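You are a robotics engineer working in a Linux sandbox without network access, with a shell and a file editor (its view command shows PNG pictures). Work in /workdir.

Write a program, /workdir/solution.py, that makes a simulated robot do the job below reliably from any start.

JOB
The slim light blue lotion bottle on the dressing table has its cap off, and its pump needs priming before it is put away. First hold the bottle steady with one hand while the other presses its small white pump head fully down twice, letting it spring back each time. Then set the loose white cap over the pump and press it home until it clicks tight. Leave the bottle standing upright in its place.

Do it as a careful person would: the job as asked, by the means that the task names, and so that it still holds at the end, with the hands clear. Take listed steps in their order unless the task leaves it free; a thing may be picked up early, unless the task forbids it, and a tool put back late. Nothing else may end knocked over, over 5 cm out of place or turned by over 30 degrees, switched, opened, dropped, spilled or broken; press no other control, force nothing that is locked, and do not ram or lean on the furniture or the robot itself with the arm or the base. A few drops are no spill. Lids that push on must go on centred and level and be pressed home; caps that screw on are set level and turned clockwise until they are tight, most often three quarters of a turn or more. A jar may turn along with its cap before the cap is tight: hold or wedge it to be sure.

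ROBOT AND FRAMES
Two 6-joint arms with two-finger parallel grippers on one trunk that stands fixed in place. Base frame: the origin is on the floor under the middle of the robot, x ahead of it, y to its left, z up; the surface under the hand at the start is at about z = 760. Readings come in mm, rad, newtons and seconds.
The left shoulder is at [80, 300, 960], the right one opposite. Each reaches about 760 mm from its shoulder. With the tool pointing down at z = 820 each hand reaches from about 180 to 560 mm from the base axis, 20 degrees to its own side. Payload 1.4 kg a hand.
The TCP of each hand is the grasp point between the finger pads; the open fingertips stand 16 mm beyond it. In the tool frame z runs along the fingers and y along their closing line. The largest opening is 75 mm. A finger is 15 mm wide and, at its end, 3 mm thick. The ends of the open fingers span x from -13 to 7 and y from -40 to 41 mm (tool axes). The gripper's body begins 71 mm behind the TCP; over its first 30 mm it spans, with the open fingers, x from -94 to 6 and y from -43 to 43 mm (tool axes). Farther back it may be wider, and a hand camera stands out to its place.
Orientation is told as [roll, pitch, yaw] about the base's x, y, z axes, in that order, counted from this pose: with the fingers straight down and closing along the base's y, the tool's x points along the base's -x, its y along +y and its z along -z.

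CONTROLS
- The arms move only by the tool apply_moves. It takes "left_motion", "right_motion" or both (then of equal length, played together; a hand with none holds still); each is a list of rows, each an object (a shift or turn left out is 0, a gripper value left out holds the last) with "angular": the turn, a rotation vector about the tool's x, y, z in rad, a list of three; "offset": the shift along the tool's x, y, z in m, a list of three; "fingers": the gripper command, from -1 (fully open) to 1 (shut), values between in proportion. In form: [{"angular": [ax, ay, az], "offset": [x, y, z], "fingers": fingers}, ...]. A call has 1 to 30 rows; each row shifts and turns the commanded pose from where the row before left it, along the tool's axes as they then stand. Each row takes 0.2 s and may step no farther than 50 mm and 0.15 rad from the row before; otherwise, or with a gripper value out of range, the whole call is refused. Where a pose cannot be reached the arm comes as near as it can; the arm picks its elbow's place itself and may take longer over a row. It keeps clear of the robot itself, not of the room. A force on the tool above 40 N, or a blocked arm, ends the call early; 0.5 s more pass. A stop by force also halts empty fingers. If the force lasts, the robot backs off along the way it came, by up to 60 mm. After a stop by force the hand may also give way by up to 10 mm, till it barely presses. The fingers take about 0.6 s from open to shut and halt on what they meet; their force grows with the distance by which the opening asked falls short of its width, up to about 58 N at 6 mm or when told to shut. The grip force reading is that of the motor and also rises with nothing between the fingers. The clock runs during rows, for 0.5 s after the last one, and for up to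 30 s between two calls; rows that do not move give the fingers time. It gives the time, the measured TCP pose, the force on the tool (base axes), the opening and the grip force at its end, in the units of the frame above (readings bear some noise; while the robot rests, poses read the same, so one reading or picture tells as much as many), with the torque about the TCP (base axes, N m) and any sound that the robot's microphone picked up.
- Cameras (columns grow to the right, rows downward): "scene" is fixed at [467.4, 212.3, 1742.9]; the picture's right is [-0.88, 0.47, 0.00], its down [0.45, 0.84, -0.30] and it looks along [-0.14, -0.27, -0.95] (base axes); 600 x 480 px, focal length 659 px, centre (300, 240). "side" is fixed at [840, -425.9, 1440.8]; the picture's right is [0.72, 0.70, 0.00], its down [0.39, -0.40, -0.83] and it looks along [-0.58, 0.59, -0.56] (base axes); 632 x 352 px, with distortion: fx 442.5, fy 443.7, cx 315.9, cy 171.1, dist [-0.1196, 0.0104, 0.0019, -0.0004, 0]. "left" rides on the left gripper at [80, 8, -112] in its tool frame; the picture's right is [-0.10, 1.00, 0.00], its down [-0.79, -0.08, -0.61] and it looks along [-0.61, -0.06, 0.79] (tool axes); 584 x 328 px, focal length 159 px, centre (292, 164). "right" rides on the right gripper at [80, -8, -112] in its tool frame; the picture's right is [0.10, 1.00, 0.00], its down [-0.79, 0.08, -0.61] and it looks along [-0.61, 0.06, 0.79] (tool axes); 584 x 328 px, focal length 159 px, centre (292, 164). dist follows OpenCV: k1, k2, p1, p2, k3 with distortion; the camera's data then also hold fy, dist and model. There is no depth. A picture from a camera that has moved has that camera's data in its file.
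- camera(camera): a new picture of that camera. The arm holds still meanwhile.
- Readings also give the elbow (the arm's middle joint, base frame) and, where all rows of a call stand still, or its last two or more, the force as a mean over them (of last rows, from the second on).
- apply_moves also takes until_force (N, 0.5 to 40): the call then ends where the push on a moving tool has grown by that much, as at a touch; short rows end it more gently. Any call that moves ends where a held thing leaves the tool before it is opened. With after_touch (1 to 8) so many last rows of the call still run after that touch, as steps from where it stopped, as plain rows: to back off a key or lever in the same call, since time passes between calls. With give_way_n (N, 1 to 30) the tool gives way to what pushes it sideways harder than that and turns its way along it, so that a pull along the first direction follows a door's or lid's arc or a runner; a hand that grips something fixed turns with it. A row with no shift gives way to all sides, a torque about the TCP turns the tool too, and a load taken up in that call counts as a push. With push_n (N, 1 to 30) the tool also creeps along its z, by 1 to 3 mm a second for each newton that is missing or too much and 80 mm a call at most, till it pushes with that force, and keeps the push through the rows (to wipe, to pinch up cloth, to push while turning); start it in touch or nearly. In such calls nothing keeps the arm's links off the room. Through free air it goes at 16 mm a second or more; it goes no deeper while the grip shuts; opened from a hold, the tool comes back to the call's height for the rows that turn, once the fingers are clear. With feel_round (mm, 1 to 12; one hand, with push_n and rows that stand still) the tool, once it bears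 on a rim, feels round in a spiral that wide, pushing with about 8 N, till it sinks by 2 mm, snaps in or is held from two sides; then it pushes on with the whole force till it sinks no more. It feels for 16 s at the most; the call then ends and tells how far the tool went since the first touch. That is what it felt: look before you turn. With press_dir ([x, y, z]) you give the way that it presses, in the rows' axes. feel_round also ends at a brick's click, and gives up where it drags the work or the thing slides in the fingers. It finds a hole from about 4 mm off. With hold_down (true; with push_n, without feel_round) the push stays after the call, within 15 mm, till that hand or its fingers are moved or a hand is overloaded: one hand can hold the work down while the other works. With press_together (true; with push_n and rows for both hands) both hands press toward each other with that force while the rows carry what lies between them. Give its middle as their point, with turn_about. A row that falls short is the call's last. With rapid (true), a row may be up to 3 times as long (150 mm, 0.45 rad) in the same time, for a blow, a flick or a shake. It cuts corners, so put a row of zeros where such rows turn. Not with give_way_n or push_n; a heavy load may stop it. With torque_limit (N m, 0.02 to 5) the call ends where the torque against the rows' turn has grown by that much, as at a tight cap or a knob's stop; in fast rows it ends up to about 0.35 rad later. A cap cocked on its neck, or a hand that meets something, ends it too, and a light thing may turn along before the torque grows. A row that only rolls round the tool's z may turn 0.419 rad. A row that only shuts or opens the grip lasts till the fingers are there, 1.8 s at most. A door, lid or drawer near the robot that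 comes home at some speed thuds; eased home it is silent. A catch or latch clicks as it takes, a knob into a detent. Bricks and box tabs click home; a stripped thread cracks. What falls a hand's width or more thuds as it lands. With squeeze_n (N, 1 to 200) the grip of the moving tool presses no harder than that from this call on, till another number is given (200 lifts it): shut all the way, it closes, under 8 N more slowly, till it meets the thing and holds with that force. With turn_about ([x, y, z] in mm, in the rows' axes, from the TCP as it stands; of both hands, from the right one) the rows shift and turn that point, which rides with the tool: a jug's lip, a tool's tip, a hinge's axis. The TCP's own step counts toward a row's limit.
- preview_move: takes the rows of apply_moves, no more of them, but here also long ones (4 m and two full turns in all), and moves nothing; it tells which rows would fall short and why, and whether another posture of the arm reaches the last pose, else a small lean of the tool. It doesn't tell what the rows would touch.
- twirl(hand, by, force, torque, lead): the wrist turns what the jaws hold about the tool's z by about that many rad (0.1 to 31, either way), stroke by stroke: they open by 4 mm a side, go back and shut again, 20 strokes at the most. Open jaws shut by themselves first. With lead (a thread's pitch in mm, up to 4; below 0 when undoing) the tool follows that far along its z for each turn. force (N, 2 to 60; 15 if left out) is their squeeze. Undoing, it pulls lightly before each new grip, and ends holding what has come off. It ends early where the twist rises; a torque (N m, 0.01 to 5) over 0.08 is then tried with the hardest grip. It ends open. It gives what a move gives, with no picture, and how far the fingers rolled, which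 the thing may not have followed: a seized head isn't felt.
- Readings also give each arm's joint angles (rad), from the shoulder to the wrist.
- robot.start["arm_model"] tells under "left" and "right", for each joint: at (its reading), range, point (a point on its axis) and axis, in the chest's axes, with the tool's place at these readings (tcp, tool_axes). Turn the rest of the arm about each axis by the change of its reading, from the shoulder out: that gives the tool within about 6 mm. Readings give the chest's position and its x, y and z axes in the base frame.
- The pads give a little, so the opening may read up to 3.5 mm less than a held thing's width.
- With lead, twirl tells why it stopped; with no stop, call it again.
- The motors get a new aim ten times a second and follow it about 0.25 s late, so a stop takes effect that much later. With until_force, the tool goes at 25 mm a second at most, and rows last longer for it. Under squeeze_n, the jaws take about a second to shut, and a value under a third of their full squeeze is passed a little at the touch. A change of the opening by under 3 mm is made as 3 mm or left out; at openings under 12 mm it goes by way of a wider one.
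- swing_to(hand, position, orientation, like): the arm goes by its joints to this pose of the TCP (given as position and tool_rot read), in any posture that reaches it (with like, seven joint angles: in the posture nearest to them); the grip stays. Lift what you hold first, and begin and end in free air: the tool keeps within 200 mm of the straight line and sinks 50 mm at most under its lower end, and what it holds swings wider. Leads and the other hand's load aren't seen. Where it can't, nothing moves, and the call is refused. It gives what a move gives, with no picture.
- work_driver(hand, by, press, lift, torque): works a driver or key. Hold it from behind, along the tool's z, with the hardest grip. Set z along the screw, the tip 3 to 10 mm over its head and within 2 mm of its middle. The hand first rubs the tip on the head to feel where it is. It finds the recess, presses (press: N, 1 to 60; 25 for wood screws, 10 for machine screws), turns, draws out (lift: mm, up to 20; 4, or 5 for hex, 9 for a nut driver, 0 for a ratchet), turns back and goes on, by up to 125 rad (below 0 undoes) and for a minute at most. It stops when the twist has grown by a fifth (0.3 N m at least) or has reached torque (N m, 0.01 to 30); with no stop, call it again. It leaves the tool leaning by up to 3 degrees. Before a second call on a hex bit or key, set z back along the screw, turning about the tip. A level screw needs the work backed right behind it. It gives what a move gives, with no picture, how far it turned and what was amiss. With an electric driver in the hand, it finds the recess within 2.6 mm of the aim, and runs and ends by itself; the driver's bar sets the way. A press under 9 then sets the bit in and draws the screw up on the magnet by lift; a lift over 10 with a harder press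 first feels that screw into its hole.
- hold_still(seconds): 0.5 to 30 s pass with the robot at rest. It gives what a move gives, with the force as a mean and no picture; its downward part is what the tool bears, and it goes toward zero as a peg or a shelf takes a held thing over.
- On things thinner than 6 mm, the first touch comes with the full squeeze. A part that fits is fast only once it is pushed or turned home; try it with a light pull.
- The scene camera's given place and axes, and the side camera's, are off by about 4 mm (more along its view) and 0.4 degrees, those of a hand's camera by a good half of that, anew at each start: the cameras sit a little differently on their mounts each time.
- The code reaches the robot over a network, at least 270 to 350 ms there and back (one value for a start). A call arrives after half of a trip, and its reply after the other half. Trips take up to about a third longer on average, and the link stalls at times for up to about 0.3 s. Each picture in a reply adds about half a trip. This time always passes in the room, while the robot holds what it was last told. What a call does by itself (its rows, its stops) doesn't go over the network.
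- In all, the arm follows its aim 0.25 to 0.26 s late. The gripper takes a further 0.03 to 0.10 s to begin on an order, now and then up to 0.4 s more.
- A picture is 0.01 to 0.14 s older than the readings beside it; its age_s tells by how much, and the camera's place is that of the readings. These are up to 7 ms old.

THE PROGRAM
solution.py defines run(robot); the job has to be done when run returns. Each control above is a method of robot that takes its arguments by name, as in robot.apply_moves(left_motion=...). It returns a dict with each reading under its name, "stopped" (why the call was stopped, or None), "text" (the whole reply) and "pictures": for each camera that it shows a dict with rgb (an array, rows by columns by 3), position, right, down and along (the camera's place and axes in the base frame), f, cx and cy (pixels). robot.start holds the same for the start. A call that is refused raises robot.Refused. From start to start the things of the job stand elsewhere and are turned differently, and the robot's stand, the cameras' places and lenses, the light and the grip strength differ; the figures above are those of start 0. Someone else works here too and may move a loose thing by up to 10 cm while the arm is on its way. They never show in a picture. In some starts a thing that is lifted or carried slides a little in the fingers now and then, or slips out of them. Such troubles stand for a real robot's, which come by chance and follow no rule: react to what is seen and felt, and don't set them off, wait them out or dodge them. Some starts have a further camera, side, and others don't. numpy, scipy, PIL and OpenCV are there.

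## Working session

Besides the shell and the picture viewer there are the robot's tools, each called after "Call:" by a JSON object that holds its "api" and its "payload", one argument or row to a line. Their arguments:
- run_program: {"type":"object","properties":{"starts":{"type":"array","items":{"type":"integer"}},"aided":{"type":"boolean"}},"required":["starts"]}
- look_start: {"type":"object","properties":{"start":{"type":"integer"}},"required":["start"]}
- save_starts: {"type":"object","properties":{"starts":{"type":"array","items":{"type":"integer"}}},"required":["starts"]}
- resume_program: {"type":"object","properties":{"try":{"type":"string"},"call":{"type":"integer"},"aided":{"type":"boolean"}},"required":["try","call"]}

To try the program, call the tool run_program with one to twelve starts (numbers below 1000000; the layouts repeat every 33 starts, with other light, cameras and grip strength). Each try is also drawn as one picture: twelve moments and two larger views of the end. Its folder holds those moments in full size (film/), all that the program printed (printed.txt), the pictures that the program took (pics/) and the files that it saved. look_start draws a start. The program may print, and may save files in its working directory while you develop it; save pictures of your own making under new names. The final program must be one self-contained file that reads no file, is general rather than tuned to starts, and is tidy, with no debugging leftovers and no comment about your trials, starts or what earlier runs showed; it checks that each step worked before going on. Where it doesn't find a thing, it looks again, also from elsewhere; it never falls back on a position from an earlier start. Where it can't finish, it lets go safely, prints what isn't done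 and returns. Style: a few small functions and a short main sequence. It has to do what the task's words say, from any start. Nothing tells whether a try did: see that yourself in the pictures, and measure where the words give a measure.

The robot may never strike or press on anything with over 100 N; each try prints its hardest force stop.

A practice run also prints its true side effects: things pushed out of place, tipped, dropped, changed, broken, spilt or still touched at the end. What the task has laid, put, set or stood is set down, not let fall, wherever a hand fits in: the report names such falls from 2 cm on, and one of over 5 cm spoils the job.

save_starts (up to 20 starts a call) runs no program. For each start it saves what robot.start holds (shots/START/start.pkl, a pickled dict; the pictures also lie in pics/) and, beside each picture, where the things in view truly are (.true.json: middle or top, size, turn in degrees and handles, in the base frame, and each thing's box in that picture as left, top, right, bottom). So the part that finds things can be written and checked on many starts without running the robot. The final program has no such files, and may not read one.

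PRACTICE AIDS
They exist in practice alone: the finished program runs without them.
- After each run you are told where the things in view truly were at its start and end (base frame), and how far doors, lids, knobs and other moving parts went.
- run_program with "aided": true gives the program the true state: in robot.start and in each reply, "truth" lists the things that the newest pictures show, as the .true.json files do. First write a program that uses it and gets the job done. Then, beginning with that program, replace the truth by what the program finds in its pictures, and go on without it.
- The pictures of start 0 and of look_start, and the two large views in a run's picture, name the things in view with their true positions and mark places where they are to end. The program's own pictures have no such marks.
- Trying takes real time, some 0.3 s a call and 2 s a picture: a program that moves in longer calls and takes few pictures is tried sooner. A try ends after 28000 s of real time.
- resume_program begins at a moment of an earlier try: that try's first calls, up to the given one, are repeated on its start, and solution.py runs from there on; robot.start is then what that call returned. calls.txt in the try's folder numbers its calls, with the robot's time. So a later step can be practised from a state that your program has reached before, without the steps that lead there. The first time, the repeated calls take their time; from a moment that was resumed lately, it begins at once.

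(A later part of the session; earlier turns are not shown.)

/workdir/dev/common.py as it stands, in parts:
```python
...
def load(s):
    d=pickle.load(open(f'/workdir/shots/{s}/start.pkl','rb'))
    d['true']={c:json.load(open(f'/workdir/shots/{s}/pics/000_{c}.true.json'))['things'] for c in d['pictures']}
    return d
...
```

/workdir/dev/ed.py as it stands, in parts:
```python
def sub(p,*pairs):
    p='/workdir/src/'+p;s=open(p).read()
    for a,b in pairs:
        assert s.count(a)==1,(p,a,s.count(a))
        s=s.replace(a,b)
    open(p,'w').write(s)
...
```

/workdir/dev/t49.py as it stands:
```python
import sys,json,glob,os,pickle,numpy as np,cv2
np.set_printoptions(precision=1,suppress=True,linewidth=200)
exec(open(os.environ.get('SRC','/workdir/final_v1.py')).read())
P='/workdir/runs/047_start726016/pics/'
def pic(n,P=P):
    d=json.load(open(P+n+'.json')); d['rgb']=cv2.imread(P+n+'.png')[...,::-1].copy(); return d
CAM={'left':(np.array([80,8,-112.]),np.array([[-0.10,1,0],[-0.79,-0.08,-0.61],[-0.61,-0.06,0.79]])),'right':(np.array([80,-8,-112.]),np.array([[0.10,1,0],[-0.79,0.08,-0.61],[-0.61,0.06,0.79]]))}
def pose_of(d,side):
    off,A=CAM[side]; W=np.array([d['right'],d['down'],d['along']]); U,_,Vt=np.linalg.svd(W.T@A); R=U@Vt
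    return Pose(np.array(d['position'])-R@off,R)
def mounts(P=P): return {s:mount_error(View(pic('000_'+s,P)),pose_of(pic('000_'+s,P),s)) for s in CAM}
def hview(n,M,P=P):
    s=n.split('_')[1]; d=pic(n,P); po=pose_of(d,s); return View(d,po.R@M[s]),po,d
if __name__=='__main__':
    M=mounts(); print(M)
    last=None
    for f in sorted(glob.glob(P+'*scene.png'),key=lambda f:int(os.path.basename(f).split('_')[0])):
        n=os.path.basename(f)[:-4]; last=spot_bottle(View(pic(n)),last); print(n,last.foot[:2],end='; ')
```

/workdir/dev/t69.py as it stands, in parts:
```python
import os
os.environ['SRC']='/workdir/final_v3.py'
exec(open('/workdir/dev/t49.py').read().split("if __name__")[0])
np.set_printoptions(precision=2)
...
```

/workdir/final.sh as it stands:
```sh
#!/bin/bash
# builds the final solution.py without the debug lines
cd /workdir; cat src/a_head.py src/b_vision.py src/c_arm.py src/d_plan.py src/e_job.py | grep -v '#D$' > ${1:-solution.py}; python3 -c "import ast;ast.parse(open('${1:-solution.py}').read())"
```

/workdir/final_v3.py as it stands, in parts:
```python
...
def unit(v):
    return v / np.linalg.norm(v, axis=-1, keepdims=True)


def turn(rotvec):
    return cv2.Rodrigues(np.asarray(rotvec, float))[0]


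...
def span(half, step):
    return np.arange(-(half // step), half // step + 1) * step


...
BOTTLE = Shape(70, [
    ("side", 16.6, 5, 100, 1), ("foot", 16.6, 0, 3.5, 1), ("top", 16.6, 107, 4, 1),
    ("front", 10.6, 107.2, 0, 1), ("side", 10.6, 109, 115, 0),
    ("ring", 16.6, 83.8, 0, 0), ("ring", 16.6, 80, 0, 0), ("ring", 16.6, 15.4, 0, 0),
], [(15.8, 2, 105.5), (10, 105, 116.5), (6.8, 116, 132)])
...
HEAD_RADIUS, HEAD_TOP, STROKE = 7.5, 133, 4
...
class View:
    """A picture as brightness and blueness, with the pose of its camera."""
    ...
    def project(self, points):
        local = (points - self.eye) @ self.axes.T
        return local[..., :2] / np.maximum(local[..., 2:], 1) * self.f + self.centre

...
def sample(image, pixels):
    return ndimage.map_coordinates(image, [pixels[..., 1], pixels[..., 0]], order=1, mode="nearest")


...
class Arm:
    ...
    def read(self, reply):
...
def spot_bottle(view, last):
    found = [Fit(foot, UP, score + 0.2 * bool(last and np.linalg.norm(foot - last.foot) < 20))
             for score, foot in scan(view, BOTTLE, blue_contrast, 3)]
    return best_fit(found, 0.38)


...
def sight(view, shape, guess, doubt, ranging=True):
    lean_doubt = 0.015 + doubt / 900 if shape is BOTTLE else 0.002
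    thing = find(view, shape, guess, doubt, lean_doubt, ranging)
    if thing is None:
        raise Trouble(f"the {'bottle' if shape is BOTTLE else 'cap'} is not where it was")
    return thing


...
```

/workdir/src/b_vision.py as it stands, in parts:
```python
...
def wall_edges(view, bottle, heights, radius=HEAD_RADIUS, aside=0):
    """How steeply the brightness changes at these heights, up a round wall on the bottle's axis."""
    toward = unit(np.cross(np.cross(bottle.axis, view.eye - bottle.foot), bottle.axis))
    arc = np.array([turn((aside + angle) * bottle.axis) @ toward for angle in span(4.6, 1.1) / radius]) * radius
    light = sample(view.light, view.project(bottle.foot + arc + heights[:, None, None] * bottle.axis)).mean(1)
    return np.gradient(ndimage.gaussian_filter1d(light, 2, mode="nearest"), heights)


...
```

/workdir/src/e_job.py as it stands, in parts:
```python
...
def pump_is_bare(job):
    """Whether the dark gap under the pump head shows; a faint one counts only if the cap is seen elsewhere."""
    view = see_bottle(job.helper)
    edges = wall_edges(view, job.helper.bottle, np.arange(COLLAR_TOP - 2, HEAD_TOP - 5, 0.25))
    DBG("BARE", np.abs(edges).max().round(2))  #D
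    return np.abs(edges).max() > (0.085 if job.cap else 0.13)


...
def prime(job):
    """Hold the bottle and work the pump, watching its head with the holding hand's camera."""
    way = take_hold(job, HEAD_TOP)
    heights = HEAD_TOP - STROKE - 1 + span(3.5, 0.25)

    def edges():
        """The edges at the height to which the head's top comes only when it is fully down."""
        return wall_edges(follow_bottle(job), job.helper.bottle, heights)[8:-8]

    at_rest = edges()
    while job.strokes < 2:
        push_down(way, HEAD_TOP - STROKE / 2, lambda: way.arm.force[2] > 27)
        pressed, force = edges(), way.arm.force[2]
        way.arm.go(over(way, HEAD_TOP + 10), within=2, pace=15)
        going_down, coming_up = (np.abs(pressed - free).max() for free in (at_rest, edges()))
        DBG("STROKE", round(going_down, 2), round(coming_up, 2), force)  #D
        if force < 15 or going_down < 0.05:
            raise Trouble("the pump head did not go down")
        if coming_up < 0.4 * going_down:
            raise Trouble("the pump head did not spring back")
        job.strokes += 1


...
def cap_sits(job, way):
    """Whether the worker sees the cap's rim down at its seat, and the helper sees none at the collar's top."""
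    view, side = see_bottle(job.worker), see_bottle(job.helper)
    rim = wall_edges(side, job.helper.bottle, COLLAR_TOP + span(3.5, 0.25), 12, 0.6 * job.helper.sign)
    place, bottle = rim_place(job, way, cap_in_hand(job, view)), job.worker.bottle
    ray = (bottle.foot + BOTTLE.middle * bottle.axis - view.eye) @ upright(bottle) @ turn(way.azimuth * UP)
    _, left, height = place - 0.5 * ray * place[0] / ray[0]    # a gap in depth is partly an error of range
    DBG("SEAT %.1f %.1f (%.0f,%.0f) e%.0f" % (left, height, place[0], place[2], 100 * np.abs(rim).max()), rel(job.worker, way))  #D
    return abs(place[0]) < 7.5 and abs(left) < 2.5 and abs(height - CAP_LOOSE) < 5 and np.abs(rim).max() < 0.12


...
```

View /tmp/m.png

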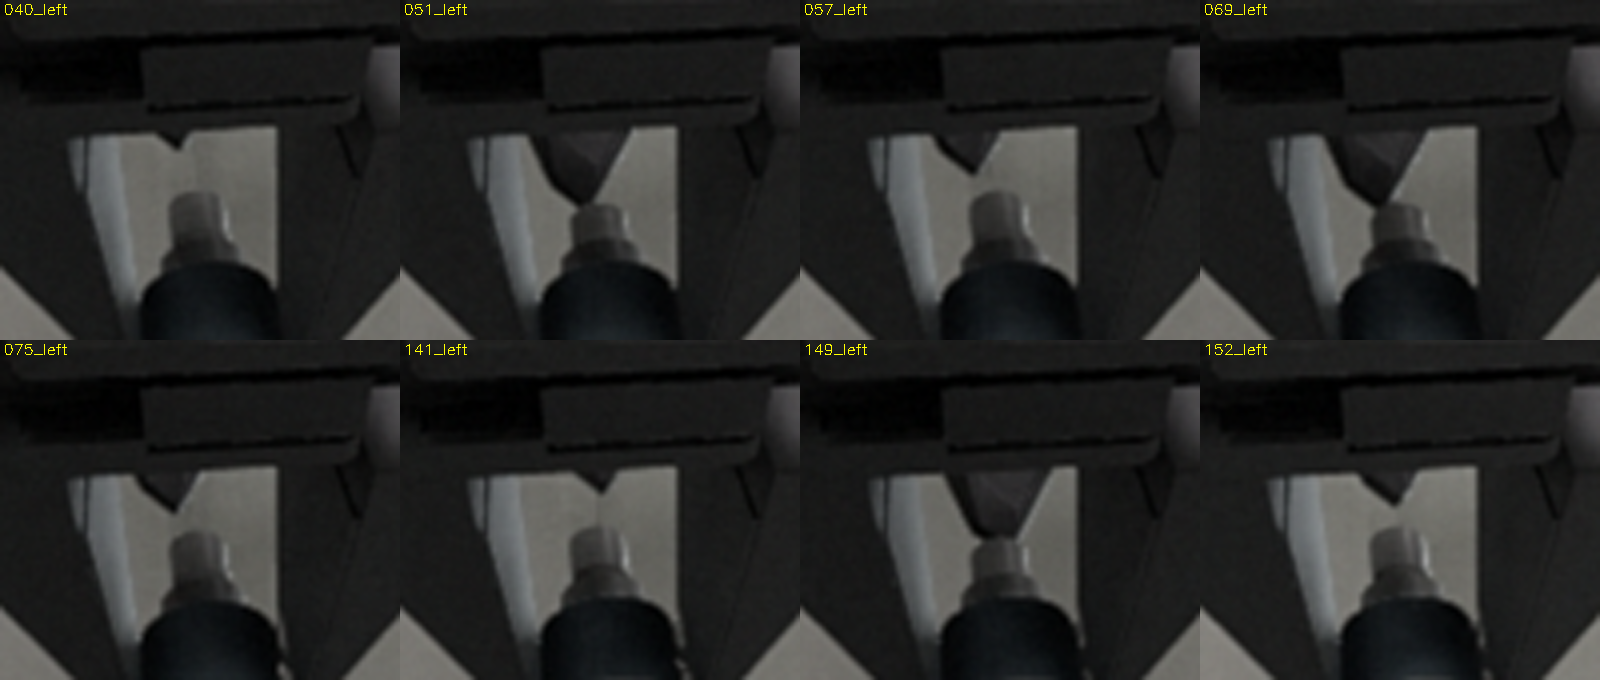

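```bash
cd /workdir && cat > dev/t70.py <<'E'
import os
os.environ['SRC']='/workdir/final_v3.py'
exec(open('/workdir/dev/t49.py').read().split("if __name__")[0])
from multiprocessing import Pool
cv2.setNumThreads(1)
heights=np.arange(HEAD_TOP-14,HEAD_TOP+3,0.25)
def patch(view,bottle,radius=HEAD_RADIUS):
    toward = unit(np.cross(np.cross(bottle.axis, view.eye - bottle.foot), bottle.axis))
    arc = np.array([turn(angle * bottle.axis) @ toward for angle in span(4.6, 1.1) / radius]) * radius
    return sample(view.light, view.project(bottle.foot + arc + heights[:, None, None] * bottle.axis))
def one(P):
    num=lambda f:int(os.path.basename(f).split('_')[0])
    sc=sorted(glob.glob(P+'*scene.png'),key=num)[1:]
    if len(sc)<2 or num(sc[0])>10: return None
    fs=sorted([f for f in glob.glob(P+'*.png') if num(sc[0])<num(f)<num(sc[1])],key=num)
    if len(fs)<10: return None
    ns=[os.path.basename(f)[:-4] for f in fs]; side=ns[0].split('_')[1]; ns=[n for n in ns if side in n]
    M=mounts(P); b=spot_bottle(View(pic(os.path.basename(sc[0])[:-4],P)),None); E=[]
    try:
        for k,n in enumerate(ns):
            v=hview(n,M,P)[0]; b=sight(v,BOTTLE,b,(40,20)[k] if k<2 else 10 if k<len(ns)-5 else 8)
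            if k>=len(ns)-5: E.append(patch(v,b))
    except Trouble: return None
    return P,ns[-5:],np.array(E)
if __name__=='__main__':
    Ps=sorted(p+'/pics/' for pat in ('03[5-9]_*','04*','054_*','056_*') for p in glob.glob('/workdir/runs/'+pat))
    with Pool(2) as pool: Q=[q for q in pool.map(one,Ps,1) if q]
    pickle.dump((heights,Q),open('/tmp/t70.pkl','wb')); print(len(Ps),len(Q))
E
time OMP_NUM_THREADS=1 python3 dev/t70.py; cat > dev/t71.py <<'E'
import pickle,numpy as np
from scipy import ndimage
np.set_printoptions(precision=3,suppress=True,linewidth=200)
h,Q=pickle.load(open('/tmp/t70.pkl','rb'))
def G(L): return np.gradient(ndimage.gaussian_filter1d(L,2,axis=0,mode='nearest'),h,axis=0)
def band(a,b): return (h>=a)&(h<=b)
ms={'mean':lambda a,b:np.abs((G(a)-G(b)).mean(1))[band(126.5,129.5)].max(),
 'cols':lambda a,b:np.abs(G(a)-G(b)).mean(1)[band(126.5,129.5)].max(),
 'rms':lambda a,b:np.sqrt(((G(a)-G(b))**2).mean(1))[band(126.5,129.5)].max(),
 'colmax':lambda a,b:np.abs(G(a)-G(b))[band(126.5,129.5)].max(0).mean(),
 'max':lambda a,b:np.abs(G(a)-G(b))[band(126.5,129.5)].max(),
 'shade130':lambda a,b:np.abs(a-b)[band(129.5,130.5)].mean(),
 'shade129':lambda a,b:np.abs(a-b)[band(129,130)].mean()}
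for name,m in ms.items():
    R=[(m(E[k],E[0]),m(E[k],E[k+1]),m(E[k+1],E[0]),P.split('/')[-3]+' '+ns[k]) for P,ns,E in Q for k in (1,3)]
    A=np.array([r[:3] for r in R])
    print(name,len(A),'down',np.sort(A[:,0])[:5],np.median(A[:,0]).round(2),'ratio',np.sort(A[:,1]/A[:,0])[:3],'noise',np.percentile(A[:,2],[50,90,97,100]),[r[3] for r in sorted(R)[:2]])
E
python3 dev/t71.py
```

```text
110 103
mean 206 down [0.049 0.078 0.087 0.091 0.096] 0.3 ratio [0.493 0.71  0.743] noise [0.013 0.041 0.064 0.132] ['056_start990009 069_left', '038_start201 060_left']
cols 206 down [0.128 0.129 0.13  0.132 0.137] 0.32 ratio [0.776 0.783 0.873] noise [0.019 0.053 0.083 0.152] ['037_start201 058_left', '038_start201 060_left']
rms 206 down [0.136 0.139 0.141 0.145 0.147] 0.33 ratio [0.801 0.804 0.88 ] noise [0.023 0.085 0.129 0.219] ['037_start201 058_left', '056_start990001 048_left']
colmax 206 down [0.136 0.141 0.143 0.154 0.156] 0.35 ratio [0.871 0.885 0.892] noise [0.027 0.07  0.093 0.169] ['038_start201 060_left', '056_start990001 048_left']
max 206 down [0.203 0.217 0.223 0.252 0.26 ] 0.46 ratio [0.746 0.759 0.782] noise [0.044 0.187 0.308 0.489] ['056_start990001 048_left', '037_start201 058_left']
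shade130 206 down [0.293 0.323 0.332 0.393 0.417] 0.69 ratio [0.619 0.666 0.716] noise [0.057 0.127 0.166 0.316] ['037_start201 058_left', '045_start495008 052_left']
shade129 206 down [0.255 0.266 0.33  0.333 0.36 ] 0.63 ratio [0.621 0.739 0.779] noise [0.058 0.124 0.166 0.256] ['037_start201 058_left', '045_start495008 052_left']
real	3m47.018s
user	7m22.166s
sys	0m2.974s
```

```bash
cd /workdir && grep -n "wall_edges" src/*.py && python3 - <<'E'
exec(open('/workdir/dev/ed.py').read())
sub('b_vision.py',
('"""How steeply the brightness changes at these heights, up a round wall on the bottle\'s axis."""','"""How steeply the brightness changes up a round wall on the bottle\'s axis, by height and by place around it."""'),
('''bottle.axis)).mean(1)
    return np.gradient(ndimage.gaussian_filter1d(light, 2, mode="nearest"), heights)''','''bottle.axis))
    return np.gradient(ndimage.gaussian_filter1d(light, 2, axis=0, mode="nearest"), heights, axis=0)'''))
sub('e_job.py',
('HEAD_TOP - 5, 0.25))\n','HEAD_TOP - 5, 0.25)).mean(1)\n'),
('12, 0.6 * job.helper.sign)\n','12, 0.6 * job.helper.sign).mean(1)\n'),
('np.abs(pressed - free).max()','np.abs(pressed - free).mean(1).max()'),
('going_down < 0.05','going_down < 0.07'))
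E
./final.sh && cp solution.py final_v4.py && diff final_v3.py final_v4.py; awk 'length>120' solution.py; python3 - <<'E'
import os,numpy as np
res=[]
for src in ('/workdir/final_v3.py','/workdir/final_v4.py'):
    os.environ['SRC']=src; g={}
    exec(open('/workdir/dev/t49.py').read().split("if __name__")[0],g)
    P='/workdir/runs/056_start990009/pics/'; M=g['mounts'](P)
    b=g['Fit'](np.array([526.,-40,779]),g['UP'],1); v=g['hview']('040_left',M,P)[0]; b=g['sight'](v,g['BOTTLE'],b,20)
    res.append(g['wall_edges'](v,b,np.arange(114,128,.25)))
print(res[1].shape,np.abs(res[0]-res[1].mean(1)).max())
E
```

```text
src/b_vision.py:214:def wall_edges(view, bottle, heights, radius=HEAD_RADIUS, aside=0):
src/e_job.py:181:    edges = wall_edges(view, job.helper.bottle, np.arange(COLLAR_TOP - 2, HEAD_TOP - 5, 0.25))
src/e_job.py:232:        return wall_edges(follow_bottle(job), job.helper.bottle, heights)[8:-8]
src/e_job.py:377:    rim = wall_edges(side, job.helper.bottle, COLLAR_TOP + span(3.5, 0.25), 12, 0.6 * job.helper.sign)
256c256
<     """How steeply the brightness changes at these heights, up a round wall on the bottle's axis."""
---
>     """How steeply the brightness changes up a round wall on the bottle's axis, by height and by place around it."""
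259,260c259,260
<     light = sample(view.light, view.project(bottle.foot + arc + heights[:, None, None] * bottle.axis)).mean(1)
<     return np.gradient(ndimage.gaussian_filter1d(light, 2, mode="nearest"), heights)
---
>     light = sample(view.light, view.project(bottle.foot + arc + heights[:, None, None] * bottle.axis))
>     return np.gradient(ndimage.gaussian_filter1d(light, 2, axis=0, mode="nearest"), heights, axis=0)
766c766
<     edges = wall_edges(view, job.helper.bottle, np.arange(COLLAR_TOP - 2, HEAD_TOP - 5, 0.25))
---
>     edges = wall_edges(view, job.helper.bottle, np.arange(COLLAR_TOP - 2, HEAD_TOP - 5, 0.25)).mean(1)
821,822c821,822
<         going_down, coming_up = (np.abs(pressed - free).max() for free in (at_rest, edges()))
<         if force < 15 or going_down < 0.05:
---
>         going_down, coming_up = (np.abs(pressed - free).mean(1).max() for free in (at_rest, edges()))
>         if force < 15 or going_down < 0.07:
954c954
<     rim = wall_edges(side, job.helper.bottle, COLLAR_TOP + span(3.5, 0.25), 12, 0.6 * job.helper.sign)
---
>     rim = wall_edges(side, job.helper.bottle, COLLAR_TOP + span(3.5, 0.25), 12, 0.6 * job.helper.sign).mean(1)
(56, 9) 1.1660159e-06
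```

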